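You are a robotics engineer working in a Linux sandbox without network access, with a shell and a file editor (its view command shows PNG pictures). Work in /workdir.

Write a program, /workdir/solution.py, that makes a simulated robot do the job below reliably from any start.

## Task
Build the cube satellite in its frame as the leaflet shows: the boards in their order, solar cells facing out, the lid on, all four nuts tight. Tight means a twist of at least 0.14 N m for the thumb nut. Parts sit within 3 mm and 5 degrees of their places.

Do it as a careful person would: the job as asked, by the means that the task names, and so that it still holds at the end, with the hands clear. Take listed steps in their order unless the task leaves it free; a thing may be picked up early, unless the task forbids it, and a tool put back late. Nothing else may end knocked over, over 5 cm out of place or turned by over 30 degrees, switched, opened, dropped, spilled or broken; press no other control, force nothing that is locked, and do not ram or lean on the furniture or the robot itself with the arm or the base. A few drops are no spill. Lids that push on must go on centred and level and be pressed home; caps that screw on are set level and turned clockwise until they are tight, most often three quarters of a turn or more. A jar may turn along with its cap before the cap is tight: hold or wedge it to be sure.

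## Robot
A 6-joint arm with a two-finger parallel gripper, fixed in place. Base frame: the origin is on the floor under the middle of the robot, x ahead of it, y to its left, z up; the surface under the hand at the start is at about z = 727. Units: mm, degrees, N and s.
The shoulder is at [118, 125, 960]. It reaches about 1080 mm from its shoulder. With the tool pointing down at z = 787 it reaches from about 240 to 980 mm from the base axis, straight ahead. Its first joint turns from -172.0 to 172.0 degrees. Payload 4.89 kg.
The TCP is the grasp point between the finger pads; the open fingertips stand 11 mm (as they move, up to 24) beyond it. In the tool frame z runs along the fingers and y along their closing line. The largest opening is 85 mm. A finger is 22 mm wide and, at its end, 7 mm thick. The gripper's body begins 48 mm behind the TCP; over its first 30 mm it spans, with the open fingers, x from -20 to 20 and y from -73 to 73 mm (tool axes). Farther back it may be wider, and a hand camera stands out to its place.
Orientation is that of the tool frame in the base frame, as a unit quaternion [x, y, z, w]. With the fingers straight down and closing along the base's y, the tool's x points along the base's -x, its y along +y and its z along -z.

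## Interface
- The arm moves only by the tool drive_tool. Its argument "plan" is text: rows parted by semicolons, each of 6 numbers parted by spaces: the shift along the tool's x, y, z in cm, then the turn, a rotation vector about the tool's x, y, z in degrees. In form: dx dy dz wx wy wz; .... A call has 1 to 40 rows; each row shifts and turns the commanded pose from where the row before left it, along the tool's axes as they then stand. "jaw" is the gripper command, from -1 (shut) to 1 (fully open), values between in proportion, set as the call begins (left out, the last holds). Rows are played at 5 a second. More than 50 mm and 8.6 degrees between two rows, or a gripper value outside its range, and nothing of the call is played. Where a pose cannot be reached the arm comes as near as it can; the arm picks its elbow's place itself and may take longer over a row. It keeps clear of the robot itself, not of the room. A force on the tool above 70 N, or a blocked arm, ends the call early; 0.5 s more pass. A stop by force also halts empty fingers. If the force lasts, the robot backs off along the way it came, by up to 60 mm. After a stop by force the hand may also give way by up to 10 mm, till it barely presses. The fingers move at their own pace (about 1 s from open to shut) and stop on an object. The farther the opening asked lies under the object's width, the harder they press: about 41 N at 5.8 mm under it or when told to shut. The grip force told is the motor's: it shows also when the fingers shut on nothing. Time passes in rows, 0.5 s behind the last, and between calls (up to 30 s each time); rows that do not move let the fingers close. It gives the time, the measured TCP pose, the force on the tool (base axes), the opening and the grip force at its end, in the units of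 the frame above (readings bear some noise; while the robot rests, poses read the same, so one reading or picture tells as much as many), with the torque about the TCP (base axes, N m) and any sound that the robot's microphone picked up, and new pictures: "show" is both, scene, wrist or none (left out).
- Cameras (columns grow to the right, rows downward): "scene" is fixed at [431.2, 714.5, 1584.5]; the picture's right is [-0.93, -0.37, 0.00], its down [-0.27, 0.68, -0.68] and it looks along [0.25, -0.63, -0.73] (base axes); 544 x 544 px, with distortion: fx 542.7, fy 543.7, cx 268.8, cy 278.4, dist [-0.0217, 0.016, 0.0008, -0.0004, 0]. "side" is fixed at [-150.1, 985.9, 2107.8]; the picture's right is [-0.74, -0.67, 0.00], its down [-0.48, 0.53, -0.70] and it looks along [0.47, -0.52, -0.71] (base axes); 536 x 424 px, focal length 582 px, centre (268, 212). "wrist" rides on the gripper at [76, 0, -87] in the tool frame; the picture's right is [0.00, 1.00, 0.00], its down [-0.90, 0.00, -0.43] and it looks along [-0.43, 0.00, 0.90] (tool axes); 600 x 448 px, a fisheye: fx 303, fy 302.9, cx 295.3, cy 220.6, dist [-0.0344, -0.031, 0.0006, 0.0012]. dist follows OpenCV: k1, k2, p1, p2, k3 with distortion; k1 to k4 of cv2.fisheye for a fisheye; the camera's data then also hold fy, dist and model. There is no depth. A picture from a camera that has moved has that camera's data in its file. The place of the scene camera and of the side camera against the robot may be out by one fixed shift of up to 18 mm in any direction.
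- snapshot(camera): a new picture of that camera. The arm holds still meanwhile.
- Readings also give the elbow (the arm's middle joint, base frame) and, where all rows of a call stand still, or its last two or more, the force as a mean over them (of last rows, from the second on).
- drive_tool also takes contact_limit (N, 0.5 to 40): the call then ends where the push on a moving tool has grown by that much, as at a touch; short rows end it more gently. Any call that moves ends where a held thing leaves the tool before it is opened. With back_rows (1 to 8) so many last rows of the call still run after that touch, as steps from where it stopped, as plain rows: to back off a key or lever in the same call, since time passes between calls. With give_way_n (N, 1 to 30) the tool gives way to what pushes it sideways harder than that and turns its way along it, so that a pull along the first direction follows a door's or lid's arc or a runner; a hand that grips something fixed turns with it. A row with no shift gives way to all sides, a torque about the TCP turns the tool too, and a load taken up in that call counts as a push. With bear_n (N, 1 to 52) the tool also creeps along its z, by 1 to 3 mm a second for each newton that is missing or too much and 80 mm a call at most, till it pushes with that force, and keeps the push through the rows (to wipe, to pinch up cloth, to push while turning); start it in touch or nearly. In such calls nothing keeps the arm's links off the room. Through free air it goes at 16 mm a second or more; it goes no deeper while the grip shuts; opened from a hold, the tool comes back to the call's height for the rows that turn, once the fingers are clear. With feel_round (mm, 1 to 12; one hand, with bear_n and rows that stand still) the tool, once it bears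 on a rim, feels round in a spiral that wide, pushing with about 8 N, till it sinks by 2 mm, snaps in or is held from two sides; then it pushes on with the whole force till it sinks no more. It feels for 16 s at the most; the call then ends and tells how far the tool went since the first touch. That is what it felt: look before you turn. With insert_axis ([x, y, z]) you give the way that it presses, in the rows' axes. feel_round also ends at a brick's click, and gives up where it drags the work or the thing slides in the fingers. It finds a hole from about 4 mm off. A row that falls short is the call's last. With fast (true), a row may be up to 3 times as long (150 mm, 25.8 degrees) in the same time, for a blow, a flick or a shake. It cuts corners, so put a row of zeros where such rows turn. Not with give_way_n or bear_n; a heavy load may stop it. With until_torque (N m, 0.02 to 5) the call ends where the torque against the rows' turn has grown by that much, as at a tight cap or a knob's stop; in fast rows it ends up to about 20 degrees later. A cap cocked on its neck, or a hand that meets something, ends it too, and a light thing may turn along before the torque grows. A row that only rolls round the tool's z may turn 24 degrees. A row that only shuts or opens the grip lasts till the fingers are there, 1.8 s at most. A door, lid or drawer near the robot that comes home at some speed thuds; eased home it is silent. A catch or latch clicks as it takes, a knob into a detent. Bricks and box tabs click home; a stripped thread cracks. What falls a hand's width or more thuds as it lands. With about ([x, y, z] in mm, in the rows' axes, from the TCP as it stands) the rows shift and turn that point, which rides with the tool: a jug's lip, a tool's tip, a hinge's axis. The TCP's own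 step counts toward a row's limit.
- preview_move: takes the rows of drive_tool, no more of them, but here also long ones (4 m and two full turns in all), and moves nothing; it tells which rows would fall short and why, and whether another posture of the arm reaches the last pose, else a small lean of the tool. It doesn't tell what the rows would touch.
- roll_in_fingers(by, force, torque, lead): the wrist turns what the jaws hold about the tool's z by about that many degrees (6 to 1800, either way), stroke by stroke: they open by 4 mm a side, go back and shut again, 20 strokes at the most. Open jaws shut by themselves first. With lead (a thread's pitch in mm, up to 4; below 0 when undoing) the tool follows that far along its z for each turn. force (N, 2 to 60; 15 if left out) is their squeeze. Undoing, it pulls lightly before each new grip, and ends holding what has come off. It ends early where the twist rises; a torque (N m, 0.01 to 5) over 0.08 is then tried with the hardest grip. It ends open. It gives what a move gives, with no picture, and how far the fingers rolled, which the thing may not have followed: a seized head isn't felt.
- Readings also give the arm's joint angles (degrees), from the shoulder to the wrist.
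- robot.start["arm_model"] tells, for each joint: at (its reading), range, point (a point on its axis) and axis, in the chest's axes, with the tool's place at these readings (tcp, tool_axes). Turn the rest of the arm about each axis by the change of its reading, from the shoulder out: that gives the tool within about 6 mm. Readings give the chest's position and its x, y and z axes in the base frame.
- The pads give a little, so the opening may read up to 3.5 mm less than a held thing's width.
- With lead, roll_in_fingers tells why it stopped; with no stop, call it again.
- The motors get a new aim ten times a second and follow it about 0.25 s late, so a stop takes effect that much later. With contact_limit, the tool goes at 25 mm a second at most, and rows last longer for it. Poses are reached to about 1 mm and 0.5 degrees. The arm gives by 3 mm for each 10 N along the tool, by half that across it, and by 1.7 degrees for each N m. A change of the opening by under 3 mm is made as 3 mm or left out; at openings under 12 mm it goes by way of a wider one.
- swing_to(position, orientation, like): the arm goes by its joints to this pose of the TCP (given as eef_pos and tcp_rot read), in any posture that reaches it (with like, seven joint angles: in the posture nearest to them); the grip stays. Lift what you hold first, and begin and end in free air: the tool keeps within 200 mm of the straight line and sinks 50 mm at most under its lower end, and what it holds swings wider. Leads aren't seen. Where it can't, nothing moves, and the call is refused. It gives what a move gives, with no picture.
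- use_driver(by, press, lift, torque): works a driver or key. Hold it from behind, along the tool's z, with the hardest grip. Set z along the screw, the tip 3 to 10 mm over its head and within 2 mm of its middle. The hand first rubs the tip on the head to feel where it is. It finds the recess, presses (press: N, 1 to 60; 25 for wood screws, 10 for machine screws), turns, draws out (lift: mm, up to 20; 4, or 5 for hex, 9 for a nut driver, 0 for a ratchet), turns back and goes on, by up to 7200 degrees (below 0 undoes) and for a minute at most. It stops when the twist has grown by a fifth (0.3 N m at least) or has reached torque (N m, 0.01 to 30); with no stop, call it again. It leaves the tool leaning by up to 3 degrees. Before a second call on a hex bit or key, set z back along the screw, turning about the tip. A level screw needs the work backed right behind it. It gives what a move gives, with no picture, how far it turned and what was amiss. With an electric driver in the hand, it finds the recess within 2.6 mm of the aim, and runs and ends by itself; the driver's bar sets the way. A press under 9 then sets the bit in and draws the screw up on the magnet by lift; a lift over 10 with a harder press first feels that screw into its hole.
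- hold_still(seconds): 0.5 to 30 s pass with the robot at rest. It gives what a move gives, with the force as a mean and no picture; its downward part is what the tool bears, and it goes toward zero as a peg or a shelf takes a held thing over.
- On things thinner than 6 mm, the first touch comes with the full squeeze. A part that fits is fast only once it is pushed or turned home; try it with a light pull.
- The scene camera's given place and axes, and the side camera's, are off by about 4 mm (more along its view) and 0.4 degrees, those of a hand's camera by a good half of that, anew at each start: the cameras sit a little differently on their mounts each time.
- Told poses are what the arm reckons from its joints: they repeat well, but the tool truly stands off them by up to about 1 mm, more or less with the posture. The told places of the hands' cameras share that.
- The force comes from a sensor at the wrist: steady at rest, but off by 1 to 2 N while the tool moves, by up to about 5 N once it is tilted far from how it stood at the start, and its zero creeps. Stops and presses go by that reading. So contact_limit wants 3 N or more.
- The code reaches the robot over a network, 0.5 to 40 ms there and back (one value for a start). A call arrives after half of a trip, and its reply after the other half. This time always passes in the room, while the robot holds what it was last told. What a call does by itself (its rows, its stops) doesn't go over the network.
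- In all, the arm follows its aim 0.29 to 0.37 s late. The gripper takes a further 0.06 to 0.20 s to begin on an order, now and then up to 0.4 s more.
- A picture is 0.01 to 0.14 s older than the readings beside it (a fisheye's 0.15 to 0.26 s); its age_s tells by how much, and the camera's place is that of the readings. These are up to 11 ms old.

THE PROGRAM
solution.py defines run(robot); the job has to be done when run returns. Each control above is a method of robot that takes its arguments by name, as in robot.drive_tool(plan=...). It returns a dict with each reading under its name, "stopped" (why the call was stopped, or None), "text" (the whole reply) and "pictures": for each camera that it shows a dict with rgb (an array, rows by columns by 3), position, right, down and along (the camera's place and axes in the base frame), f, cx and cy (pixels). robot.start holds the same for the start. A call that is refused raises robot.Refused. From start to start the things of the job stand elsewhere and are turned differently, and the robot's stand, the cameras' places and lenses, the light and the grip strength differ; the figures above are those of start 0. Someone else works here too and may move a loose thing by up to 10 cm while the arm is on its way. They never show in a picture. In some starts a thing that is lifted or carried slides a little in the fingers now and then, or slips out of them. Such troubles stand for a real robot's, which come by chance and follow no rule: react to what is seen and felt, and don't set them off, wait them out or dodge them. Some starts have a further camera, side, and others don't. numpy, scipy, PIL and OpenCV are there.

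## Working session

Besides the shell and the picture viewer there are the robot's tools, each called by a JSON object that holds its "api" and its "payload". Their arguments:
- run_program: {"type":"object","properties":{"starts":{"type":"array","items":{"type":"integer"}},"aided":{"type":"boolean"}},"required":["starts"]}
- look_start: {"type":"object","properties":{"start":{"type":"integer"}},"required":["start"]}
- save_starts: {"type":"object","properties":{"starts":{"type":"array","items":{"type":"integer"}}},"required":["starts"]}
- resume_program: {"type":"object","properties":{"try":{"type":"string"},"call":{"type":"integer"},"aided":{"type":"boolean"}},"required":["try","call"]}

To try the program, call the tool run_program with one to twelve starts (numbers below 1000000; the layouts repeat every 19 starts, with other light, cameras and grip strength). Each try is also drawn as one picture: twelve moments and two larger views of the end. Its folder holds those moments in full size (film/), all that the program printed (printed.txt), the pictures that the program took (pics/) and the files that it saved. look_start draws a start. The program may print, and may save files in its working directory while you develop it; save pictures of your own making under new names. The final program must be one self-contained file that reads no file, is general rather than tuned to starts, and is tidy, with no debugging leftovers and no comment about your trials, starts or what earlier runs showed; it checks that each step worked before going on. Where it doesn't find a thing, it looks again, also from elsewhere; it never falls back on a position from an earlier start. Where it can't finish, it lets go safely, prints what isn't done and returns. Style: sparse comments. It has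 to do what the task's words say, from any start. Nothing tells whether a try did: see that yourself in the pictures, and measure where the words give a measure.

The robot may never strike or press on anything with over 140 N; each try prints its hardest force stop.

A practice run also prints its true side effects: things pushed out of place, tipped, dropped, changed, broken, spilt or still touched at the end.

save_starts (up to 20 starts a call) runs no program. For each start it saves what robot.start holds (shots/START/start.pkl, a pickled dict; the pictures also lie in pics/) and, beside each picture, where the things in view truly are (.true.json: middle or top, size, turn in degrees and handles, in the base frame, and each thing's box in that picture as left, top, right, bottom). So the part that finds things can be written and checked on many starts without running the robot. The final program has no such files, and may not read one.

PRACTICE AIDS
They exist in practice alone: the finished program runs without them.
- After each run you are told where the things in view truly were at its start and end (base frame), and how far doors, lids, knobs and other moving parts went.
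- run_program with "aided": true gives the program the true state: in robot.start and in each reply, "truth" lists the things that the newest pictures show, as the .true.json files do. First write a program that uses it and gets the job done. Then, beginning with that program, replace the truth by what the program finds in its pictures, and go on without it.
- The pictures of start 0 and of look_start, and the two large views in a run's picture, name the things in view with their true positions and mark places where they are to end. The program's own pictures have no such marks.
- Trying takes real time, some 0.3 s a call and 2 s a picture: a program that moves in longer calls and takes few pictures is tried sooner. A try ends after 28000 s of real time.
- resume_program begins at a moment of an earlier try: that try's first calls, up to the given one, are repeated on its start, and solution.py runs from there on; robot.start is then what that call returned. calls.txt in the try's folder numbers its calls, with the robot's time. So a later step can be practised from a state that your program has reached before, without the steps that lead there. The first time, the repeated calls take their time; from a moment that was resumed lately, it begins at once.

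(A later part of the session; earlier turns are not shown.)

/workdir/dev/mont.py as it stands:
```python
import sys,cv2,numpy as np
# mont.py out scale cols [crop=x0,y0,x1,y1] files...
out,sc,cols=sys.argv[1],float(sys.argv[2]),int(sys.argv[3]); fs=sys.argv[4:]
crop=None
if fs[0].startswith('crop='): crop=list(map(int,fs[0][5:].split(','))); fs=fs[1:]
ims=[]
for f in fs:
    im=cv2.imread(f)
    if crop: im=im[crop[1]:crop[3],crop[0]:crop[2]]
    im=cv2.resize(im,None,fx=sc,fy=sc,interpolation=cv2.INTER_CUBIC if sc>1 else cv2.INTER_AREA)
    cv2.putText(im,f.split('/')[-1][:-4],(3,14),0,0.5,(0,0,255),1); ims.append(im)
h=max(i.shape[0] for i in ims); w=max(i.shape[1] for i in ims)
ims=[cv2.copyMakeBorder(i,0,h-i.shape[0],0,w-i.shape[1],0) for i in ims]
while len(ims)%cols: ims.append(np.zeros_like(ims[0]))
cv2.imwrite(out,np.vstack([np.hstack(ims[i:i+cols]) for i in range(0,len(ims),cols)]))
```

{"api": "run_program", "payload": {"starts": [0]}}

```text
start 0: the program ran to its end; ended at 102 s after 90 calls; force stops 0; side effects: none; picture: runs/005_start0/film.png
truly, at the start (base frame, mm): battery board middle [793.0, 205.0, 749.0], turned 92.0 degrees; computer board middle [755.0, 470.0, 747.0], turned -34.0 degrees; radio board middle [597.0, 307.0, 746.0], turned -148.0 degrees; solar panel middle [735.0, -205.0, 776.0], turned -180.0 degrees; solar panel middle [735.0, -251.0, 776.0], turned -180.0 degrees; solar panel middle [735.0, -299.0, 776.0], turned 180.0 degrees; solar panel middle [735.0, -345.0, 776.0], turned -180.0 degrees; antenna lid middle [610.0, -39.0, 735.0], turned -123.0 degrees; thumb nut middle [739.0, 305.0, 738.0], turned 60.0 degrees; thumb nut middle [630.0, 96.0, 738.0], turned 106.0 degrees; thumb nut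 middle [636.0, 210.0, 738.0], turned -179.0 degrees; thumb nut middle [784.0, -90.0, 738.0], turned -90.0 degrees
truly, at the end (base frame, mm): battery board middle [793.0, 205.0, 749.0], turned 92.0 degrees; computer board middle [755.0, 470.0, 747.0], turned -34.0 degrees; radio board middle [597.0, 307.0, 746.0], turned -148.0 degrees; solar panel middle [735.0, -205.0, 776.0], turned -180.0 degrees; solar panel middle [735.0, -251.0, 776.0], turned -180.0 degrees; solar panel middle [735.0, -299.0, 776.0], turned 180.0 degrees; solar panel middle [735.0, -345.0, 776.0], turned -180.0 degrees; antenna lid middle [610.0, -39.0, 735.0], turned -123.0 degrees; thumb nut middle [739.0, 305.0, 738.0], turned 60.0 degrees; thumb nut middle [630.0, 96.0, 738.0], turned 106.0 degrees; thumb nut middle [636.0, 210.0, 738.0], turned -179.0 degrees; thumb nut middle [784.0, -90.0, 738.0], turned -90.0 degrees; leaflet middle [1008.0, 77.0, 860.0], turned -87.0 degrees
 ] 
x+ 54.1 [-1.1  0.3  0.6] [ 0.   -0.34  0.  ] 
x+ 54.9 [-0.3  0.6  0.3] [-0.11 -0.34  0.  ] 
x- 55.7 [-0.2  0.6  0.4] [ 0.   -0.34  0.  ] 
x- 56.6 [0.  0.6 0.4] [ 0.   -0.34  0.  ] 
x- 57.4 [-1.   0.   0.5] [ 0.   -0.46  0.  ] 
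x- 58.2 [-0.9  0.1  0.3] [ 0.   -0.34  0.  ] 
x- 59.0 [-0.7  0.1  0.4] [ 0.   -0.34  0.  ] 
x- 59.8 [-0.5  0.1  0.4] [ 0.   -0.34  0.  ] 
x- 60.7 [-0.3  0.1  0.4] [ 0.   -0.34  0.  ] 
x- 61.5 [-0.1  0.1  0.4] [ 0.   -0.34  0.  ] 
x- 62.3 [-0.6 -0.2  0.5] [ 0.   -0.46  0.  ] 
x- 63.1 [-0.4 -0.2  0.3] [ 0.   -0.34  0.  ] 
x- 63.9 [-0.2 -0.2  0.4] [ 0.   -0.34  0.  ] 
x- 64.8 [ 0.  -0.2  0.4] [ 0.   -0.34  0.  ] 
x- 65.6 [ 0.2 -0.2  0.4] [ 0.   -0.34  0.  ] 
x- 66.4 [-0.9  0.3  0.7] [-0.11 -0.46  0.  ] 
y+ 67.2 [-0.9  0.3  0.6] [ 0.   -0.23  0.  ] 
y+ 68.0 [-0.9  0.1  0.6] [ 0.   -0.23  0.  ] 
y+ 68.9 [-0.9 -0.1  0.6] [ 0.   -0.23  0.  ] 
y+ 69.7 [-0.9 -0.3  0.6] [ 0.   -0.23  0.  ] 
y+ 70.5 [ 0.  -0.1  0.3] [-0.11 -0.23  0.  ] 
y+ 71.3 [ 0.  -0.4  0.4] [ 0.   -0.23  0.  ] 
y+ 72.1 [-0.6  0.7  0.6] [-0.11 -0.23  0.  ] 
y+ 73.0 [-0.6  0.5  0.5] [ 0.   -0.23  0.  ] 
y+ 73.8 [-0.6  0.3  0.5] [ 0.   -0.23  0.  ] 
y+ 74.6 [-0.6  0.1  0.5] [ 0.   -0.23  0.  ] 
yaw 75.4 [-0.8  0.   0.6] [ 0.   -0.46  0.  ] 
yaw 76.2 [-0.8  0.1  0.5] [-0.11 -0.34 -0.1 ] 
yaw 77.1 [-0.8  0.1  0.5] [ 0.   -0.34 -0.2 ] 
yaw 77.9 [-0.8  0.1  0.5] [ 0.   -0.34 -0.3 ] 
yaw 78.7 [-0.8  0.1  0.5] [ 0.   -0.34  0.06] 
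yaw 79.5 [-0.8  0.1  0.5] [ 0.   -0.34 -0.04] 
yaw 80.3 [-0.8  0.1  0.5] [ 0.   -0.34 -0.14] 
yaw 81.2 [-0.8  0.1  0.5] [ 0.   -0.34 -0.24] 
yaw 82.0 [-0.8  0.1  0.5] [ 0.   -0.34 -0.34] 
yaw 82.8 [-0.8  0.1  0.5] [ 0.   -0.34  0.13] 
up 83.6 [-1.   0.2  0.1] [ 0.   -0.34  0.  ] 
dn 85.2 [-0.8  0.2  0.1] [ 0.   -0.34  0.  ] 
up 86.1 [-1.1  0.2  0.2] [ 0.   -0.34  0.  ] 
dn 87.7 [-1.   0.1  0.4] [ 0.   -0.34  0.  ] 
up 88.5 [-1.   0.1  0.2] [ 0.   -0.34  0.  ] 
dn 89.5 [-0.7  0.   0.5] [ 0.   -0.34  0.  ] 
up 90.3 [-1.   0.3  0. ] [ 0.   -0.34  0.  ] 
dn 91.4 [-0.8  0.   0.2] [ 0.   -0.34  0.  ] 
up 92.2 [-0.9  0.1  0.3] [ 0.   -0.34  0.  ] 
dn 93.0 [-0.7  0.1  0.6] [ 0.   -0.34  0.  ] 
up 93.8 [-1.   0.3  0.1] [ 0.   -0.34  0.  ] 
dn 94.6 [-0.7  0.1  0. ] [ 0.   -0.34  0.  ] 
up 95.5 [-0.8  0.2  0.4] [ 0.   -0.34  0.  ] 
dnc 97.1 [-0.8  0.2  0.3] [ 0.   -0.34  0.  ] 
up 97.9 [-0.8  0.1  0.2] [ 0.   -0.34  0.  ] 
dnc 99.5 [-0.6  0.1  0.6] [ 0.   -0.34  0.  ] 
up 100.3 [-0.8  0.3  0.2] [ 0.   -0.34  0.  ] 
dnc 102.0 [-0.5  0.2  0.2] [ 0.   -0.34  0.  ]
```

```bash
cd /workdir; cat runs/005*/printed.txt | head -64
```

```text
far 2.8 [-0.09  0.39 -0.24] [ 0.07  0.25 -0.22] 
back 5.7 [-0.3  0.6  0.5] [-0.23 -0.23  0.34] 
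still 6.9 [-0.3  0.4  0.3] [-0.23 -0.23  0.11] 
far 8.7 [-0.75  0.4   0.03] [-0.25  0.03  0.02] 
back 10.7 [-0.3  0.4  0.6] [-0.23 -0.23  0.23] 
still 11.9 [0.1 0.5 0. ] [-0.23 -0.23  0.34] 
far 14.9 [-0.82  0.77  1.47] [ 0.08 -0.08 -0.01] 
back 17.9 [-0.4 -0.6  0.4] [-0.11 -0.23  0.11] 
still 19.1 [-0.4 -0.1  0.3] [-0.23 -0.34 -0.11] 
far 21.4 [-0.18 -0.23 -0.09] [ 0.1  -0.06 -0.18] 
back 23.6 [-1.   0.2  0.7] [ 0.23 -0.23  0.23] 
still 24.8 [-0.9 -0.2  0.6] [ 0.34 -0.23  0.  ] 
far 25.8 [-0.44  0.52  0.21] [ 0.13  0.1  -0.09] 
back 26.8 [-0.4  0.3  0.6] [ 0.34 -0.34  0.  ] 
still 28.1 [-0.4  0.3  0.6] [ 0.34 -0.11 -0.11] 
far 29.9 [-0.96 -0.61  0.18] [ 0.03 -0.11  0.11] 
back 31.7 [-0.8  0.1  0.7] [-0.11 -0.11  0.11] 
still 32.9 [-0.2  0.3  0.1] [0.   0.   0.23] 
far 35.7 [-0.98  0.23  0.91] [0.   0.   0.05] 
back 38.6 [-0.9 -0.1  0.8] [-0.34  0.    0.  ] 
still 39.8 [-0.9 -0.2  0.6] [-0.34  0.    0.11] 
far 41.0 [-1.01  0.62  0.26] [-0.07  0.25 -0.04] 
back 42.2 [-0.6 -0.1  0.6] [ 0.23 -0.34  0.  ] 
still 43.4 [-0.9  0.2  0.6] [-0.11 -0.34  0.  ] 
x+ 44.3 [-0.9  0.2  0.7] [ 0.   -0.34  0.  ] 
x+ 45.1 [-1.1  0.2  0.7] [ 0.   -0.34  0.  ] 
x+ 45.9 [-0.5  0.7  0.3] [-0.11 -0.34  0.  ] 
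x+ 46.7 [-0.7  0.6  0.4] [ 0.   -0.34  0.  ] 
x+ 47.5 [-0.4 -0.4  0.5] [ 0.   -0.34  0.  ] 
x+ 48.4 [-0.6 -0.3  0.5] [ 0.   -0.34  0.  ] 
x+ 49.2 [-0.8 -0.3  0.5] [ 0.   -0.34  0.  ] 
x+ 50.0 [-0.1  0.3  0.5] [-0.11 -0.34  0.  ] 
x+ 50.8 [-0.3  0.3  0.6] [ 0.   -0.34  0.  ] 
x+ 51.6 [-0.5  0.3  0.6] [ 0.   -0.34  0.  ] 
x+ 52.5 [-0.7  0.3  0.6] [ 0.   -0.34  0.  ] 
x+ 53.3 [-0.9  0.3  0.6] [ 0.   -0.34  0.  ] 
x+ 54.1 [-1.1  0.3  0.6] [ 0.   -0.34  0.  ] 
x+ 54.9 [-0.3  0.6  0.3] [-0.11 -0.34  0.  ] 
x- 55.7 [-0.2  0.6  0.4] [ 0.   -0.34  0.  ] 
x- 56.6 [0.  0.6 0.4] [ 0.   -0.34  0.  ] 
x- 57.4 [-1.   0.   0.5] [ 0.   -0.46  0.  ] 
x- 58.2 [-0.9  0.1  0.3] [ 0.   -0.34  0.  ] 
x- 59.0 [-0.7  0.1  0.4] [ 0.   -0.34  0.  ] 
x- 59.8 [-0.5  0.1  0.4] [ 0.   -0.34  0.  ] 
x- 60.7 [-0.3  0.1  0.4] [ 0.   -0.34  0.  ] 
x- 61.5 [-0.1  0.1  0.4] [ 0.   -0.34  0.  ] 
x- 62.3 [-0.6 -0.2  0.5] [ 0.   -0.46  0.  ] 
x- 63.1 [-0.4 -0.2  0.3] [ 0.   -0.34  0.  ] 
x- 63.9 [-0.2 -0.2  0.4] [ 0.   -0.34  0.  ] 
x- 64.8 [ 0.  -0.2  0.4] [ 0.   -0.34  0.  ] 
x- 65.6 [ 0.2 -0.2  0.4] [ 0.   -0.34  0.  ] 
x- 66.4 [-0.9  0.3  0.7] [-0.11 -0.46  0.  ] 
y+ 67.2 [-0.9  0.3  0.6] [ 0.   -0.23  0.  ] 
y+ 68.0 [-0.9  0.1  0.6] [ 0.   -0.23  0.  ] 
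y+ 68.9 [-0.9 -0.1  0.6] [ 0.   -0.23  0.  ] 
y+ 69.7 [-0.9 -0.3  0.6] [ 0.   -0.23  0.  ] 
y+ 70.5 [ 0.  -0.1  0.3] [-0.11 -0.23  0.  ] 
y+ 71.3 [ 0.  -0.4  0.4] [ 0.   -0.23  0.  ] 
y+ 72.1 [-0.6  0.7  0.6] [-0.11 -0.23  0.  ] 
y+ 73.0 [-0.6  0.5  0.5] [ 0.   -0.23  0.  ] 
y+ 73.8 [-0.6  0.3  0.5] [ 0.   -0.23  0.  ] 
y+ 74.6 [-0.6  0.1  0.5] [ 0.   -0.23  0.  ] 
yaw 75.4 [-0.8  0.   0.6] [ 0.   -0.46  0.  ] 
yaw 76.2 [-0.8  0.1  0.5] [-0.11 -0.34 -0.1 ] 
```

```bash
cd /workdir; cat > dev/base.py <<'EOF'
import numpy as np, cv2, pickle
from scipy.spatial.transform import Rotation as Rot
np.set_printoptions(suppress=True, precision=2)
DOWN = np.diag([-1.0, 1.0, -1.0])
def Rz(d): return Rot.from_euler('z', d, degrees=True).as_matrix()
def Ry(d): return Rot.from_euler('y', d, degrees=True).as_matrix()
def Rx(d): return Rot.from_euler('x', d, degrees=True).as_matrix()
def down(yaw=0, pitch=0): return Rz(yaw) @ Ry(pitch) @ DOWN
CAM = np.array([76., 0, -87])
def jaw(w): return float(np.clip(w / 42.5 - 1, -1, 1))

class Arm:
    def __init__(s, robot):
        s.r = robot
        s.take(robot.start); s.cp, s.cR = s.p.copy(), s.R.copy(); s.n = 1
    def take(s, o):
        s.o = o
        s.p = np.array(o['eef_pos'], float); s.R = Rot.from_quat(o['tcp_rot']).as_matrix()
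        s.F = np.array(o.get('mean force', o['wrist_force']), float)
        return o
    def sync(s):
        s.cp, s.cR = s.p - s.F * [.15, .15, .3], s.R.copy(); s.n = 0
    def rows(s, p0, R0, p, R, step=40., turn=8.):
        rv = Rot.from_matrix(R0.T @ R).as_rotvec(degrees=True)
        n = int(max(1, np.ceil(np.linalg.norm(p - p0) / step), np.ceil(np.linalg.norm(rv) / turn)))
        out = []; Rc = R0; dR = Rot.from_rotvec(rv / n, degrees=True).as_matrix()
        for i in range(n):
            out.append(np.r_[Rc.T @ (p - p0) / n / 10, rv / n]); Rc = Rc @ dR
        return out
    def drive(s, rows, **k):
        plan = '; '.join(' '.join('%.4f' % v for v in r) for r in rows)
        o = s.take(s.r.drive_tool(plan=plan, **k))
        for r in rows:
            s.cp = s.cp + s.cR @ np.array(r[:3]) * 10; s.cR = s.cR @ Rot.from_rotvec(r[3:], degrees=True).as_matrix()
        if o['stopped'] or 'bear_n' in k or 'give_way_n' in k: s.sync()
        elif np.linalg.norm(s.F) < 3.5:
            s.n += 1; g = max(1 / s.n, .25)
            s.cp = s.cp + g * (s.p - s.cp); s.cR = s.cR @ Rot.from_rotvec(g * Rot.from_matrix(s.cR.T @ s.R).as_rotvec()).as_matrix()
        return o
    def go(s, p, R=None, step=40., turn=8., still=0, **k):
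        R = s.cR if R is None else R
        rows = s.rows(s.cp, s.cR, np.array(p, float), R, step, turn) + [np.zeros(6)] * still
        while len(rows) > 40:
            s.drive(rows[:40]); rows = rows[40:]
        return s.drive(rows, **k)
    def exact(s, p, R, tol=.35):
        s.go(p, R, still=1)
        for i in range(4):
            e = np.array(p) - s.p
            if np.linalg.norm(e[:2]) < tol: break
            s.go(s.cp + e * .8, R)
    def grip(s, w):
        return s.drive([np.zeros(6)], jaw=jaw(w))
    def show(s, tag):
        o = s.o
        print(tag, 't', o['time'], s.p, Rot.from_matrix(s.R @ DOWN.T).as_euler('xyz', degrees=True), 'F', s.F, 'M', o['moment'], 'w', o['grip_width'], o['gripper_force'], o['stopped'] or '', {k: v for k, v in o.items() if k not in KNOWN} or '')
    def snap(s, name, cam='wrist'):
        o = s.r.snapshot(camera=cam)
        pic = o['pictures'][cam]
        pickle.dump(dict(pic=pic, o={k: v for k, v in s.o.items() if k != 'pictures'}, truth=o.get('truth')), open(name + '.pkl', 'wb'))
        cv2.imwrite(name + '.png', pic['rgb'][:, :, ::-1])
        s.truth = o.get('truth')
        return pic
KNOWN = ('stopped', 'text', 'time', 'eef_pos', 'tcp_rot', 'wrist_force', 'moment', 'grip_width', 'gripper_force', 'joint angles', 'elbow', 'chest position', 'chest axes', 'pictures', 'truth', 'mean force', "joints allow a turn about the tool's z of")
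EOF
cat > dev/e4.py <<'EOF'
def run(robot):
    a = Arm(robot)
    F = np.array([814., 71])
    OFF = np.array([-1, 1.])
    def pick(c, yaw, z, w, tag):
        a.go([a.p[0], a.p[1], 900])
        a.go([c[0], c[1], 900], down(yaw / 2), jaw=jaw(w)); a.go([c[0], c[1], 830], down(yaw))
        a.snap(tag + '_pre')
        a.exact([c[0], c[1], z + 25], down(yaw))
        a.go([c[0], c[1], z], down(yaw), step=5, contact_limit=6); a.show('down')
        a.grip(0); a.show('grip')
        a.snap(tag + '_grip')
        a.go([c[0], c[1], z + 30], down(yaw), step=10, still=2); a.show('lift')
    c = np.array([793, 205]) + OFF
    pick(c, 2, 774, 82, 'b0')
    a.go([680, 200, 830], down(-40))
    a.go([700, 200, 782], down(-90)); a.go([700, 200, 770], down(-90), step=2, contact_limit=4); a.show('set')
    a.grip(82)
    a.go([700, 200, 830], down(-90)); a.go([700, 200, 830], down(0))
    for tag, c, yaw, z, w, zf in (('b', [700, 200], 90, 774, 82, 741), ('c', np.array([755, 470]) + OFF, 56, 776, 55, 765), ('r', np.array([597, 307]) + OFF, -58, 776, 58, 789)):
        pick(c, yaw, z, w, tag)
        h = z - 727
        a.go([c[0], c[1], 862 + h], down(yaw))
        a.go([*F, 862 + h], down(0))
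        a.exact([*F, 856 + h], down(0)); a.show('over')
        a.snap(tag + '_over'); a.snap(tag + '_overs', 'scene')
        for zz in (850, 846, 842, 835, 825, 810, zf + 12, zf + 6, zf + 3, zf, zf - 2):
            a.go([*F, zz + h], down(0), step=2.5, contact_limit=8, still=2); a.show('z%d' % zz)
            if a.o['stopped']: break
        a.snap(tag + '_in')
        if a.p[2] - h > zf + 15:
            a.drive([np.zeros(6)] * 5, bear_n=10, feel_round=3); a.show('feel'); print(a.o['text'])
            a.go([*a.p[:2], zf + h - 2], down(0), step=4, contact_limit=10); a.show('on')
        for f in (10, 20, 30):
            a.drive([np.zeros(6)] * 8, bear_n=f); a.show('bear%d' % f)
        a.go(a.p, down(0))
        a.grip(w - 6); a.show('open')
        a.go([*F, 920], down(0), contact_limit=8); a.show('out')
        a.snap(tag + '_out'); print([t for t in a.truth if 'board' in t['name']])
EOF
cat dev/base.py dev/e4.py > solution.py
```

```text
(no output)
```

{"api": "run_program", "payload": {"starts": [0], "aided": true}}

```text
start 0: the program ran to its end; ended at 183 s after 119 calls; force stops 0; side effects: none; picture: runs/006_start0/film.png
truly, at the start (base frame, mm): battery board middle [793.0, 205.0, 749.0], turned 92.0 degrees; computer board middle [755.0, 470.0, 747.0], turned -34.0 degrees; radio board middle [597.0, 307.0, 746.0], turned -148.0 degrees; solar panel middle [735.0, -205.0, 776.0], turned -180.0 degrees; solar panel middle [735.0, -251.0, 776.0], turned -180.0 degrees; solar panel middle [735.0, -299.0, 776.0], turned 180.0 degrees; solar panel middle [735.0, -345.0, 776.0], turned -180.0 degrees; antenna lid middle [610.0, -39.0, 735.0], turned -123.0 degrees; thumb nut middle [739.0, 305.0, 738.0], turned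 60.0 degrees; thumb nut middle [630.0, 96.0, 738.0], turned 106.0 degrees; thumb nut middle [636.0, 210.0, 738.0], turned -179.0 degrees; thumb nut middle [784.0, -90.0, 738.0], turned -90.0 degrees
truly, at the end (base frame, mm): battery board middle [840.0, 256.0, 749.0], turned 100.0 degrees; computer board middle [814.0, 70.0, 763.0], turned -90.0 degrees; radio board middle [816.0, 70.0, 786.0], turned -90.0 degrees; solar panel middle [735.0, -205.0, 776.0], turned -180.0 degrees; solar panel middle [735.0, -251.0, 776.0], turned -180.0 degrees; solar panel middle [735.0, -299.0, 776.0], turned 180.0 degrees; solar panel middle [735.0, -345.0, 776.0], turned -180.0 degrees; antenna lid middle [610.0, -39.0, 735.0], turned -123.0 degrees; thumb nut middle [739.0, 305.0, 738.0], turned 60.0 degrees; thumb nut middle [630.0, 96.0, 738.0], turned 106.0 degrees; thumb nut middle [636.0, 210.0, 738.0], turned -179.0 degrees; thumb nut middle [784.0, -90.0, 738.0], turned -90.0 degrees; leaflet middle [1008.0, 77.0, 860.0], turned -87.0 degrees
53.9 [813.6  70.  905.3] [ 0.   -0.11 -0.23] F [-0.1  0.3 -0.8] M [-0.03, 0.0, -0.01] w 39.9 39.6  
z850 t 155.7 [814.1  71.3 898.5] [-0.23  0.34  0.34] F [-0.21  0.17 -0.27] M [-0.04, -0.02, 0.01] w 39.9 39.5  
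z846 t 157.1 [813.8  70.7 898. ] [-0.34  0.23  0.34] F [-2.67 -0.65  4.85] M [-0.05, -0.05, -0.02] w 39.9 39.2  
z842 t 158.3 [813.6  70.5 897.7] [-0.23  0.46  0.34] F [-6.85 -1.07 11.59] M [-0.05, 0.02, -0.01] w 39.9 39.8 stopped in row 4: the force on the tool changed by as much as was asked; the commanded pose now lies on the row's line, as far along as the tool got {'stopped in row 4': "the force on the tool changed by as much as was asked; the commanded pose now lies on the row's line, as far along as the tool got"}
feel t 167.0 [812.6  70.1 817.6] [0.23 0.57 0.34] F [-0.36 -0.3   0.29] M [0.03, -0.04, -0.02] w 39.9 39.6  {'the tool went since the first touch': [-0.8, -0.4, -80.0]}
time: 167.0
eef_pos: [812.6, 70.1, 817.6]
tcp_rot: [-0.003, 1.0, 0.002, -0.005]
wrist_force: [0.0, -1.1, -0.3]
mean force: [-0.36, -0.3, 0.29]
moment: [0.03, -0.04, -0.02]
grip_width: 39.9
gripper_force: 39.6
joint angles: [-4.9, 46.1, 0.0, 73.7, 119.1, 89.8, -5.2]
elbow: [365.2, -18.9, 1255.0]
joints allow a turn about the tool's z of: [180.0, -170.0]
the tool went since the first touch: [-0.8, -0.4, -80.0]
chest position: [-0.1, -0.1, 959.9]
chest axes: [[1.0, 0.0, 0.0], [0.0, 1.0, 0.0], [0.0, 0.0, 1.0]]
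on t 168.6 [812.6  70.1 835.4] [-0.11  0.    0.34] F [ 0.1  0.2 -0.6] M [-0.02, 0.02, 0.0] w 39.9 40.0  
bear10 t 170.8 [812.9  69.8 816.2] [0.11 0.11 0.23] F [-1.26  0.05  4.4 ] M [0.24, 0.18, 0.01] w 39.9 39.8  
bear20 t 173.1 [813.   69.6 816.1] [0.   0.   0.11] F [-3.77  0.52 17.95] M [-0.13, 0.43, -0.07] w 39.9 40.0  
bear30 t 175.3 [813.   69.6 816.1] [-0.   -0.11  0.11] F [-5.76  1.25 28.42] M [-0.01, 0.35, -0.01] w 39.9 39.9  
open t 177.7 [812.9  69.7 816.1] [-0.   -0.11  0.11] F [-0.02  0.21  0.67] M [-0.03, 0.01, 0.0] w 52.1 0.1  
out t 182.5 [812.4  71.5 913.3] [-0.   -0.11  0.11] F [ 0.3  0.1 -0.1] M [0.0, 0.04, -0.02] w 52.1 0.1  
[{'name': 'battery board', 'centre': [840.0, 256.0, 749.0], 'size': [78.0, 78.0, 44.0], 'yaw': 100.0, 'tilt': 0, 'foot_top_z': [727.0, 771.0]}, {'name': 'computer board', 'centre': [814.0, 70.0, 763.0], 'size': [78.0, 78.0, 40.0], 'yaw': -90.0, 'tilt': 0, 'foot_top_z': [743.0, 783.0]}, {'name': 'radio board', 'centre': [816.0, 70.0, 786.0], 'size': [78.0, 78.0, 39.0], 'yaw': -90.0, 'tilt': 0, 'foot_top_z': [767.0, 806.0]}]
```

```bash
cd /workdir; cat runs/006*/printed.txt | cut -c1-260
```

```text
down t 12.9 [791.9 205.6 774. ] [0.   0.11 2.06] F [-0.1 -0.1  0.2] M [0.03, -0.01, 0.0] w 82.5 0.0  
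grip t 14.9 [792.  205.7 774.1] [0.   0.   2.06] F [-0.17  0.23  0.44] M [-0.04, -0.03, 0.01] w 0.0 31.6  
lift t 16.6 [792.2 205.5 804.2] [0.   0.   2.06] F [-0.53 -0.01 -0.1 ] M [0.0, -0.08, -0.02] w 0.0 31.7  
set t 22.5 [700.4 200.  770.2] [ -0.24   0.08 -90.16] F [-0.6  0.1 -0.1] M [-0.02, -0.08, 0.01] w 0.0 31.6  
down t 39.3 [700.2 200.2 774.5] [-0.08  0.4  89.59] F [-0.2  0.4  0.3] M [-0.07, -0.03, 0.0] w 82.1 0.1  
grip t 41.3 [700.2 200.2 774.5] [-0.08  0.4  89.59] F [-0.29  0.36  0.23] M [-0.06, -0.04, 0.0] w 0.0 23.1  
lift t 43.0 [699.4 200.4 803.7] [ 0.08 -0.08 90.16] F [-0.48  0.23 -0.09] M [-0.03, -0.03, -0.02] w 0.0 23.4  
over t 48.2 [814.   70.7 903. ] [0.11 0.   0.  ] F [-0.5  0.1  0.4] M [-0.02, -0.08, 0.01] w 0.0 23.3  
z850 t 49.9 [813.9  70.8 896.7] [-0.46 -0.23  0.  ] F [-0.29 -0.06  0.35] M [0.02, -0.04, 0.01] w 0.0 23.2  
z846 t 51.4 [814.   70.7 892.4] [-0.46 -0.23  0.  ] F [-0.5   0.25  0.39] M [-0.02, -0.05, 0.0] w 0.0 23.4  
z842 t 52.8 [813.9  70.9 889.1] [0.11 0.   0.  ] F [-0.33  0.2   0.26] M [-0.04, -0.04, 0.02] w 0.0 23.5  
z835 t 54.4 [814.2  70.8 882.1] [0.11 0.   0.  ] F [-0.37 -0.1   0.31] M [0.0, -0.05, 0.0] w 0.0 23.6  
z825 t 56.4 [813.8  70.8 872.2] [0.11 0.   0.  ] F [-0.39 -0.17  0.19] M [0.05, -0.06, -0.01] w 0.0 23.3  
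z810 t 58.8 [814.   71.  857.6] [0.11 0.   0.  ] F [-0.12  0.1   0.04] M [-0.02, 0.01, -0.02] w 0.0 23.7  
z753 t 64.5 [814.1  71.2 800.1] [0.11 0.   0.  ] F [-0.4  -0.08  0.27] M [0.03, -0.05, 0.0] w 0.0 23.0  
z747 t 66.1 [814.1  71.  793.9] [0.11 0.   0.  ] F [-0.42  0.22  0.22] M [-0.03, -0.09, 0.01] w 0.0 23.2  
z744 t 67.5 [814.   71.1 790.7] [0.11 0.   0.  ] F [-0.22  0.14  0.34] M [0.0, 0.0, 0.01] w 0.0 23.3  
z741 t 68.9 [814.3  71.2 787.9] [0.11 0.   0.  ] F [-0.24  0.18  0.34] M [-0.05, -0.05, 0.01] w 0.0 23.2  
z739 t 70.1 [814.2  71.  785.8] [0.11 0.   0.  ] F [-0.32  0.31  0.2 ] M [-0.04, -0.05, 0.0] w 0.0 23.1  
bear10 t 72.4 [814.3  71.  766. ] [ 0.23 -0.11 -0.  ] F [-0.61  0.72  4.87] M [-0.02, 0.07, -0.02] w 0.0 22.7  
bear20 t 74.6 [814.3  71.  766. ] [ 0.11 -0.11 -0.  ] F [-3.38  1.4  18.82] M [0.0, 0.14, 0.01] w 0.0 23.4  
bear30 t 76.8 [814.3  71.  765.9] [ 0.11 -0.11 -0.  ] F [-6.45  1.6  29.12] M [0.04, 0.25, -0.01] w 0.0 23.2  
open t 79.9 [814.5  70.7 765.6] [-0.34  0.11 -0.  ] F [-0.31  0.16  0.53] M [-0.03, -0.03, -0.01] w 76.0 0.1  
out t 86.7 [813.   71.  914.4] [0.11 0.23 0.  ] F [-0.4  0.2 -0.5] M [-0.04, -0.05, -0.02] w 76.0 0.0  
[{'name': 'battery board', 'centre': [840.0, 256.0, 749.0], 'size': [78.0, 78.0, 44.0], 'yaw': 100.0, 'tilt': 0, 'foot_top_z': [727.0, 771.0]}, {'name': 'computer board', 'centre': [755.0, 470.0, 747.0], 'size': [78.0, 78.0, 40.0], 'yaw': -34.0, 'tilt': 0, 'fo
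down t 97.3 [753.7 470.7 776.2] [ 0.04 -0.41 55.95] F [-0.2  0.4  0.2] M [-0.06, 0.0, 0.0] w 55.1 0.0  
grip t 98.7 [753.6 470.7 776.2] [ 0.1  -0.05 55.95] F [-0.46  0.14  0.45] M [0.0, -0.06, 0.0] w 38.0 40.6  
lift t 100.4 [753.5 470.8 805.9] [ 0.26 -0.01 55.95] F [-0.11  0.42 -1.06] M [-0.09, -0.02, -0.02] w 38.0 41.0  
over t 105.4 [814.1  71.3 905.9] [-0.12 -0.23  0.23] F [-0.2  0.5 -0.6] M [-0.08, -0.01, 0.01] w 38.0 40.5  
z850 t 107.2 [814.   71.3 899.3] [-0.12 -0.23  0.23] F [-0.18  0.25 -0.49] M [-0.08, -0.04, 0.0] w 38.0 41.0  
z846 t 108.6 [814.5  70.6 895.8] [-0.34 -0.34 -0.11] F [ 0.75 -1.49  1.22] M [-0.16, -0.08, 0.09] w 38.0 40.7  
z842 t 110.0 [814.4  70.3 891.8] [-0.23 -0.23  0.  ] F [ 0.75 -2.81  0.4 ] M [-0.18, -0.06, 0.07] w 38.0 41.1  
z835 t 111.6 [814.7  70.6 885.2] [-0.11 -0.23  0.  ] F [ 0.65 -2.98  0.61] M [-0.12, -0.09, 0.07] w 38.0 40.7  
z825 t 113.6 [814.6  70.4 874.7] [-0.23 -0.23  0.  ] F [ 1.13 -3.07  0.57] M [-0.2, -0.07, 0.07] w 38.0 40.5  
z810 t 116.0 [815.   70.3 858.3] [-0.11  0.34 -0.  ] F [ 1.85 -3.19  0.6 ] M [-0.14, -0.09, 0.03] w 38.0 40.6  
z777 t 119.6 [814.8  70.3 828.6] [-0.23  0.11 -0.  ] F [ 0.6 -0.9 -1. ] M [-0.06, -0.06, -0.04] w 38.0 40.9 stopped in row 15: the force on the tool changed by as much as was asked; the commanded pose now lies on the row's line, as far along as the tool got {'
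bear10 t 121.9 [814.5  70.  795.8] [-0.23  0.11 -0.  ] F [ 0.06  0.02 -0.41] M [-0.06, -0.04, 0.03] w 38.0 41.1  
bear20 t 124.1 [815.9  70.1 792. ] [-0.11 -0.11 -0.11] F [-2.12  0.89 15.76] M [-0.3, 0.21, 0.0] w 38.0 41.0  
bear30 t 126.3 [815.8  70.1 791.8] [-0.23 -0.34 -0.11] F [-4.92 -0.31 28.19] M [0.06, -0.12, -0.12] w 38.0 41.0  
open t 129.0 [814.6  70.1 791.8] [-0.11 -0.23 -0.11] F [-0.02  0.44  0.1 ] M [-0.06, -0.04, -0.01] w 48.6 0.0  
out t 134.7 [814.6  70.7 913.8] [ 0.11  0.34 -0.11] F [ 0.   0.  -0.3] M [0.0, 0.01, -0.01] w 48.6 0.0  
[{'name': 'battery board', 'centre': [840.0, 256.0, 749.0], 'size': [78.0, 78.0, 44.0], 'yaw': 100.0, 'tilt': 0, 'foot_top_z': [727.0, 771.0]}, {'name': 'computer board', 'centre': [814.0, 70.0, 763.0], 'size': [78.0, 78.0, 40.0], 'yaw': -90.0, 'tilt': 0, 'foo
down t 142.3 [596.  307.8 775.8] [  0.09   0.31 -58.15] F [-0.1  0.3  0.5] M [-0.04, 0.0, -0.01] w 58.1 0.1  
grip t 144.3 [595.8 308.3 776.2] [  0.1    0.06 -58.15] F [-0.04  0.12  0.37] M [0.01, 0.02, 0.02] w 39.9 39.9  
lift t 146.0 [595.6 308.5 806.3] [  0.1    0.06 -58.15] F [-0.23  0.21 -0.71] M [-0.02, 0.01, -0.03] w 39.9 39.5  
over t 153.9 [813.6  70.  905.3] [ 0.   -0.11 -0.23] F [-0.1  0.3 -0.8] M [-0.03, 0.0, -0.01] w 39.9 39.6  
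z850 t 155.7 [814.1  71.3 898.5] [-0.23  0.34  0.34] F [-0.21  0.17 -0.27] M [-0.04, -0.02, 0.01] w 39.9 39.5  
z846 t 157.1 [813.8  70.7 898. ] [-0.34  0.23  0.34] F [-2.67 -0.65  4.85] M [-0.05, -0.05, -0.02] w 39.9 39.2  
z842 t 158.3 [813.6  70.5 897.7] [-0.23  0.46  0.34] F [-6.85 -1.07 11.59] M [-0.05, 0.02, -0.01] w 39.9 39.8 stopped in row 4: the force on the tool changed by as much as was asked; the commanded pose now lies on the row's line, as far along as the tool got {
feel t 167.0 [812.6  70.1 817.6] [0.23 0.57 0.34] F [-0.36 -0.3   0.29] M [0.03, -0.04, -0.02] w 39.9 39.6  {'the tool went since the first touch': [-0.8, -0.4, -80.0]}
time: 167.0
eef_pos: [812.6, 70.1, 817.6]
tcp_rot: [-0.003, 1.0, 0.002, -0.005]
wrist_force: [0.0, -1.1, -0.3]
mean force: [-0.36, -0.3, 0.29]
moment: [0.03, -0.04, -0.02]
grip_width: 39.9
gripper_force: 39.6
joint angles: [-4.9, 46.1, 0.0, 73.7, 119.1, 89.8, -5.2]
elbow: [365.2, -18.9, 1255.0]
joints allow a turn about the tool's z of: [180.0, -170.0]
the tool went since the first touch: [-0.8, -0.4, -80.0]
chest position: [-0.1, -0.1, 959.9]
chest axes: [[1.0, 0.0, 0.0], [0.0, 1.0, 0.0], [0.0, 0.0, 1.0]]
on t 168.6 [812.6  70.1 835.4] [-0.11  0.    0.34] F [ 0.1  0.2 -0.6] M [-0.02, 0.02, 0.0] w 39.9 40.0  
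bear10 t 170.8 [812.9  69.8 816.2] [0.11 0.11 0.23] F [-1.26  0.05  4.4 ] M [0.24, 0.18, 0.01] w 39.9 39.8  
bear20 t 173.1 [813.   69.6 816.1] [0.   0.   0.11] F [-3.77  0.52 17.95] M [-0.13, 0.43, -0.07] w 39.9 40.0  
bear30 t 175.3 [813.   69.6 816.1] [-0.   -0.11  0.11] F [-5.76  1.25 28.42] M [-0.01, 0.35, -0.01] w 39.9 39.9  
open t 177.7 [812.9  69.7 816.1] [-0.   -0.11  0.11] F [-0.02  0.21  0.67] M [-0.03, 0.01, 0.0] w 52.1 0.1  
out t 182.5 [812.4  71.5 913.3] [-0.   -0.11  0.11] F [ 0.3  0.1 -0.1] M [0.0, 0.04, -0.02] w 52.1 0.1  
[{'name': 'battery board', 'centre': [840.0, 256.0, 749.0], 'size': [78.0, 78.0, 44.0], 'yaw': 100.0, 'tilt': 0, 'foot_top_z': [727.0, 771.0]}, {'name': 'computer board', 'centre': [814.0, 70.0, 763.0], 'size': [78.0, 78.0, 40.0], 'yaw': -90.0, 'tilt': 0, 'foo
```

```bash
cd /workdir/runs/006_start0; python3 ../../dev/mont.py ../../v/a.png 1.0 3 b0_pre.png c_pre.png c_grip.png c_over.png r_over.png r_in.png; cat calls.txt | head -5
```

```text
1 1.6 s drive_tool
2 5.1 s drive_tool
3 7.0 s drive_tool
4 7.0 s snapshot
5 8.0 s drive_tool
```

View /workdir/v/a.png

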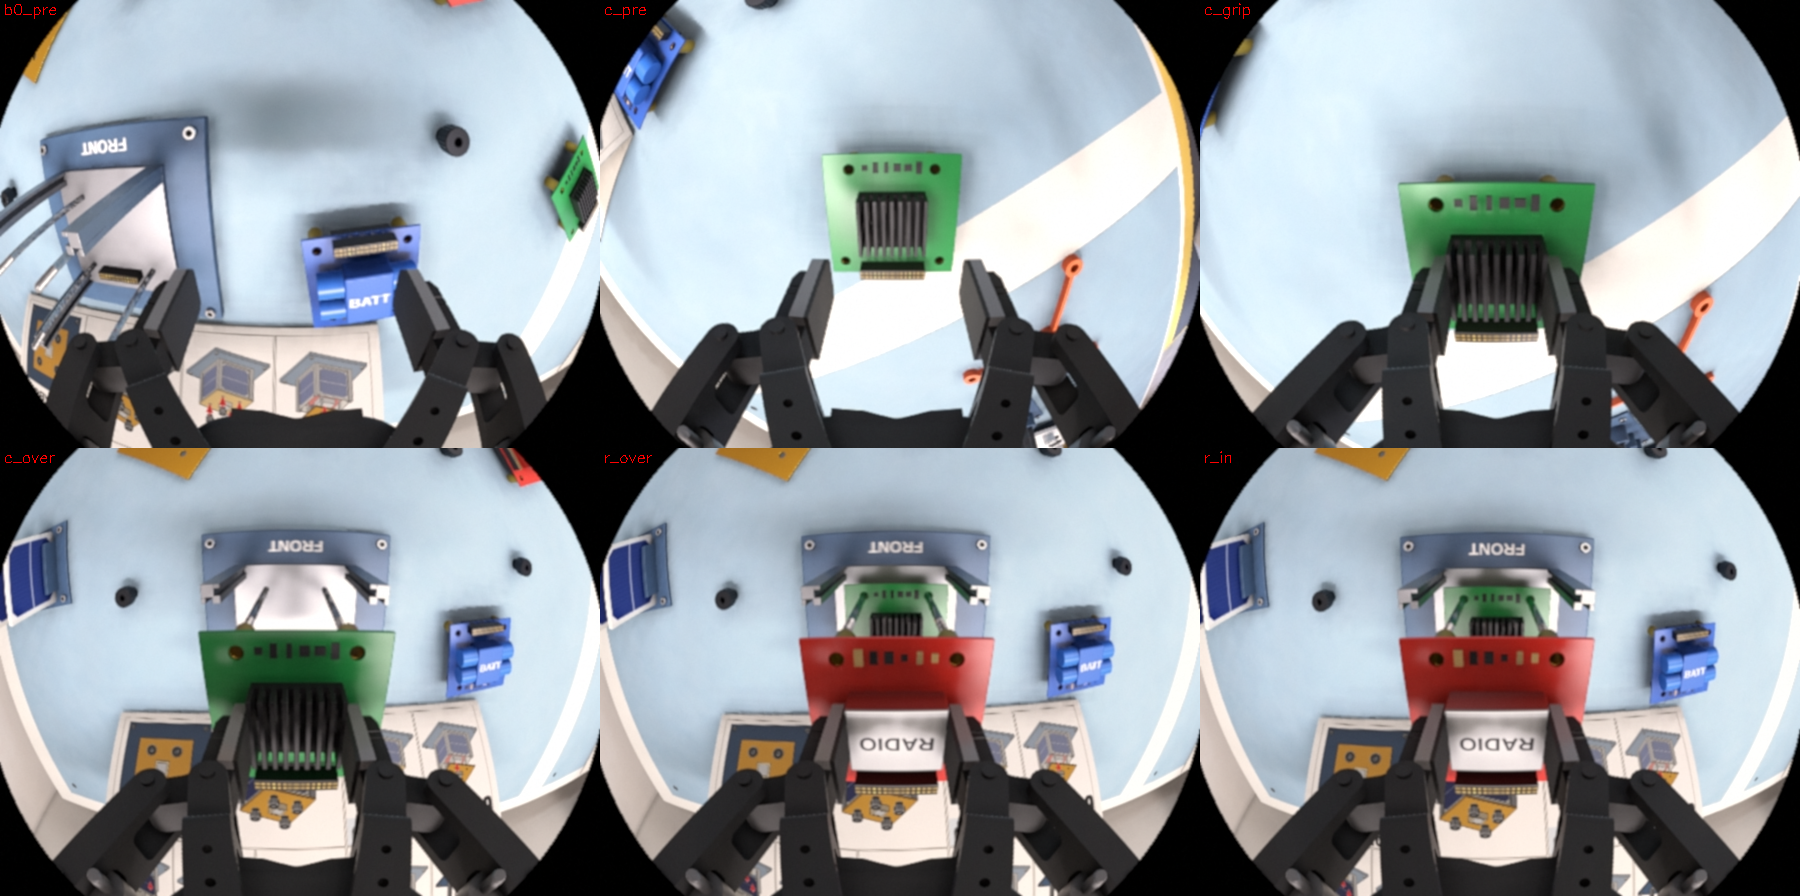

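```bash
cd /workdir; cat > dev/e5.py <<'EOF'
def run(robot):
    a = Arm(robot)
    F = np.array([814., 71])
    OFF = np.array([-1, 1.])
    def find(name, near):
        t = min((t for t in a.truth if t['name'] == name), key=lambda t: np.linalg.norm(np.array(t['centre'][:2]) - near))
        return np.array(t['centre'][:2]) + OFF, t['yaw']
    def wrap(x): return (x + 180) % 360 - 180
    def pick(name, c, yaw, z, w, tag, flip=0):
        a.go([a.p[0], a.p[1], 900])
        a.go([c[0], c[1], 900], down(0), jaw=jaw(w)); a.go([c[0], c[1], 860], down(yaw))
        a.snap(tag + '_pre'); c, y = find(name, c)
        if name != 'thumb nut': yaw = wrap(y + 90 + flip)
        a.exact([c[0], c[1], z + 25], down(yaw))
        a.go([c[0], c[1], z], down(yaw), step=5, contact_limit=6); a.show('down')
        a.grip(0); a.show('grip')
        a.snap(tag + '_grip')
        a.go([c[0], c[1], z + 30], down(yaw), step=10, still=2); a.show('lift')
        return c
    c = pick('battery board', [793, 205], 0, 774, 82, 'b0', 180)
    a.go([700, 150, 810], down(-90)); a.go([700, 150, 770], down(-90), step=4, contact_limit=4); a.show('set')
    a.grip(82)
    a.go([700, 150, 830], down(-90)); a.go([700, 150, 830], down(0))
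    for name, c, yaw, z, w, zf in (('battery board', [700, 150], 90, 774, 82, 743), ('computer board', [755, 470], 56, 776, 55, 767), ('radio board', [597, 307], -58, 776, 58, 791)):
        tag = name[0]
        c = pick(name, c, yaw, z, w, tag)
        h = z - 727
        a.go([c[0], c[1], 862 + h])
        a.go([*F, 862 + h], down(0))
        a.exact([*F, 856 + h], down(0)); a.show('over')
        a.snap(tag + '_over')
        a.go([*F, 835 + h], down(0), step=2.5, contact_limit=5, still=2); a.show('z')
        if a.p[2] - h > 840:
            a.drive([np.zeros(6)] * 2, bear_n=8, feel_round=3); a.show('feel')
        a.go([*a.p[:2], zf + h - 2], down(0), step=5, contact_limit=12); a.show('on')
        for f in (10, 20):
            a.drive([np.zeros(6)] * 6, bear_n=f); a.show('bear%d' % f)
        a.grip(w - 6); a.show('open')
        a.go([*F, 920], down(0), contact_limit=8); a.show('out')
        a.snap(tag + '_out'); print([t for t in a.truth if name in t['name']])
    for k, (y, pyaw, yaw, off) in enumerate(((-205, 0, 0, [0, 47]), (-251, 0, -90, [47, 0]), (-299, 0, 90, [-47, 0]), (-345, 180, 0, [0, -47]))):
        tag = 'p%d' % k
        c = np.array([735, y]) + OFF
        a.go([*c, 920], down(pyaw / 2), jaw=jaw(24)); a.exact([*c, 865], down(pyaw))
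        a.snap(tag + '_pre')
        a.go([*c, 832], down(pyaw), step=5, contact_limit=6); a.show('down')
        a.grip(0); a.show('grip')
        a.go([*c, 850], down(pyaw), step=4, still=2); a.show('lift')
        a.go([*c, 950], down(pyaw)); a.snap(tag + '_up')
        a.go([*(c + F) / 2, 960], down((pyaw + yaw) / 2))
        T = F + off
        a.go([*T, 955], down(yaw))
        a.exact([*T, 940], down(yaw)); a.show('over'); a.snap(tag + '_over')
        for z in (935, 932, 929, 925, 915, 890, 860, 846, 843, 840):
            a.go([*T, z], down(yaw), step=3, contact_limit=4, still=2); a.show('z%d' % z)
            if a.o['stopped'] or a.F[2] > 3: break
        a.snap(tag + '_in')
        if a.p[2] > 900:
            a.drive([np.zeros(6)] * 2, bear_n=8, feel_round=3); a.show('feel')
            a.go([*a.p[:2], 840], down(yaw), step=5, contact_limit=8); a.show('on')
        a.grip(12); a.show('open')
        a.go([*a.p[:2], 920], down(yaw), contact_limit=8, step=5); a.show('out')
        a.snap(tag + '_out'); print([t for t in a.truth if 'panel' in t['name'] and t['centre'][1] > 0])
EOF
cat dev/base.py dev/e5.py > solution.py
```

```text
(no output)
```

{"api": "run_program", "payload": {"starts": [0], "aided": true}}

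```text
start 0: the program ran to its end; ended at 333 s after 210 calls; force stops 0; side effects: none; picture: runs/007_start0/film.png
truly, at the start (base frame, mm): battery board middle [793.0, 205.0, 749.0], turned 92.0 degrees; computer board middle [755.0, 470.0, 747.0], turned -34.0 degrees; radio board middle [597.0, 307.0, 746.0], turned -148.0 degrees; solar panel middle [735.0, -205.0, 776.0], turned -180.0 degrees; solar panel middle [735.0, -251.0, 776.0], turned -180.0 degrees; solar panel middle [735.0, -299.0, 776.0], turned 180.0 degrees; solar panel middle [735.0, -345.0, 776.0], turned -180.0 degrees; antenna lid middle [610.0, -39.0, 735.0], turned -123.0 degrees; thumb nut middle [739.0, 305.0, 738.0], turned 60.0 degrees; thumb nut middle [630.0, 96.0, 738.0], turned 106.0 degrees; thumb nut middle [636.0, 210.0, 738.0], turned -179.0 degrees; thumb nut middle [784.0, -90.0, 738.0], turned -90.0 degrees
truly, at the end (base frame, mm): battery board middle [815.0, 71.0, 765.0], turned -90.0 degrees; computer board middle [815.0, 71.0, 787.0], turned -90.0 degrees; radio board middle [814.0, 70.0, 810.0], turned -90.0 degrees; solar panel middle [815.0, 116.0, 787.0], turned -180.0 degrees; solar panel middle [861.0, 70.0, 787.0], turned 90.0 degrees; solar panel middle [771.0, 71.0, 855.0], turned -89.0 degrees; solar panel middle [735.0, -345.0, 776.0], turned -180.0 degrees; antenna lid middle [610.0, -39.0, 735.0], turned -123.0 degrees; thumb nut middle [739.0, 305.0, 738.0], turned 60.0 degrees; thumb nut middle [630.0, 96.0, 738.0], turned 106.0 degrees; thumb nut middle [636.0, 210.0, 738.0], turned -179.0 degrees; thumb nut middle [784.0, -90.0, 738.0], turned -90.0 degrees; leaflet middle [1008.0, 77.0, 860.0], turned -87.0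 degrees
foot_top_z': [793.0, 917.0]}]
down t 294.4 [ 739.  -338.8  884.5] [  1.01   0.26 138.53] F [-0.1  0.   0.4] M [0.02, -0.03, 0.0] w 23.9 0.2  {'out of reach, approached as far as the arm can': 'row 1 (row 1: joint 6 at its end (1 is at the shoulder); short by 4.0 mm and 3.0 degrees)'}
grip t 295.6 [ 739.1 -338.7  884.4] [  1.01   0.25 139.14] F [-0.32  0.04  0.16] M [-0.01, -0.03, 0.0] w 0.0 32.7  
lift t 296.4 [ 739.1 -338.7  884.4] [  1.01   0.25 139.14] F [-0.3  0.2  0.2] M [-0.02, -0.03, 0.0] w 0.0 33.0  {'out of reach, approached as far as the arm can': 'row 1 (row 1: joint 6 at its end (1 is at the shoulder); short by 3.0 mm and 6.0 degrees)'}
over t 307.8 [813.8  24.4 939.8] [-0.35  0.1  -5.39] F [-0.1  0.7  0.1] M [-0.09, 0.01, 0.0] w 0.0 33.2  
z935 t 311.0 [841.8  23.8 928.9] [-0.22 -0.24 -3.9 ] F [-0.67  0.35  0.05] M [-0.05, -0.11, 0.01] w 0.0 32.9  
z932 t 312.6 [834.4  24.1 927.4] [-0.11 -0.   -3.21] F [-0.32  0.23  0.02] M [-0.02, -0.07, 0.01] w 0.0 33.1  
z929 t 314.1 [830.2  24.7 925.9] [-0.11 -0.   -2.18] F [0.01 0.16 0.2 ] M [-0.03, -0.03, 0.01] w 0.0 33.0  
z925 t 315.5 [826.2  24.3 922.7] [-0.11 -0.   -1.83] F [0.02 0.22 0.18] M [-0.01, 0.05, 0.02] w 0.0 33.1  
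z915 t 317.3 [822.7  23.8 913. ] [-0.11 -0.   -1.26] F [-0.05  0.45  0.25] M [-0.07, -0.01, 0.02] w 0.0 33.2  
z890 t 320.1 [820.8  24.2 888.2] [-0.12  0.11 -0.69] F [-0.31  0.18  0.16] M [0.01, -0.03, 0.0] w 0.0 32.9  
z860 t 323.1 [818.5  24.6 858.8] [-0.11 -0.   -0.69] F [-0.13  0.28  0.36] M [-0.05, -0.03, 0.01] w 0.0 32.7  
z846 t 325.2 [818.   24.2 845.3] [-0.11 -0.   -0.69] F [-0.37  0.06  0.05] M [-0.01, -0.06, 0.02] w 0.0 33.0  
z843 t 326.4 [816.9  24.9 842. ] [-0.11 -0.   -0.23] F [-0.05  0.1   0.15] M [-0.04, -0.02, 0.01] w 0.0 33.4  
z840 t 327.6 [816.   24.3 839.1] [-0.11 -0.   -0.23] F [-0.02  0.4   0.32] M [-0.01, -0.02, 0.02] w 0.0 33.2  
open t 328.7 [816.   24.3 839.1] [-0.11 -0.   -0.23] F [-0.1   0.4   0.36] M [-0.06, 0.01, 0.02] w 12.2 0.1  
out t 332.7 [817.6  24.  919. ] [-0.11  0.11 -0.23] F [-0.2  0.1 -0.5] M [0.0, -0.02, -0.01] w 12.2 0.0  
[{'name': 'solar panel', 'centre': [815.0, 116.0, 787.0], 'size': [86.0, 3.0, 89.0], 'yaw': -180.0, 'tilt': 0, 'foot_top_z': [743.0, 832.0]}, {'name': 'solar panel', 'centre': [861.0, 70.0, 787.0], 'size': [86.0, 3.0, 89.0], 'yaw': 90.0, 'tilt': 0, 'foot_top_z': [743.0, 832.0]}, {'name': 'solar panel', 'centre': [771.0, 71.0, 855.0], 'size': [86.0, 3.0, 89.0], 'yaw': -89.0, 'tilt': 50, 'foot_top_z': [793.0, 917.0]}]
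```

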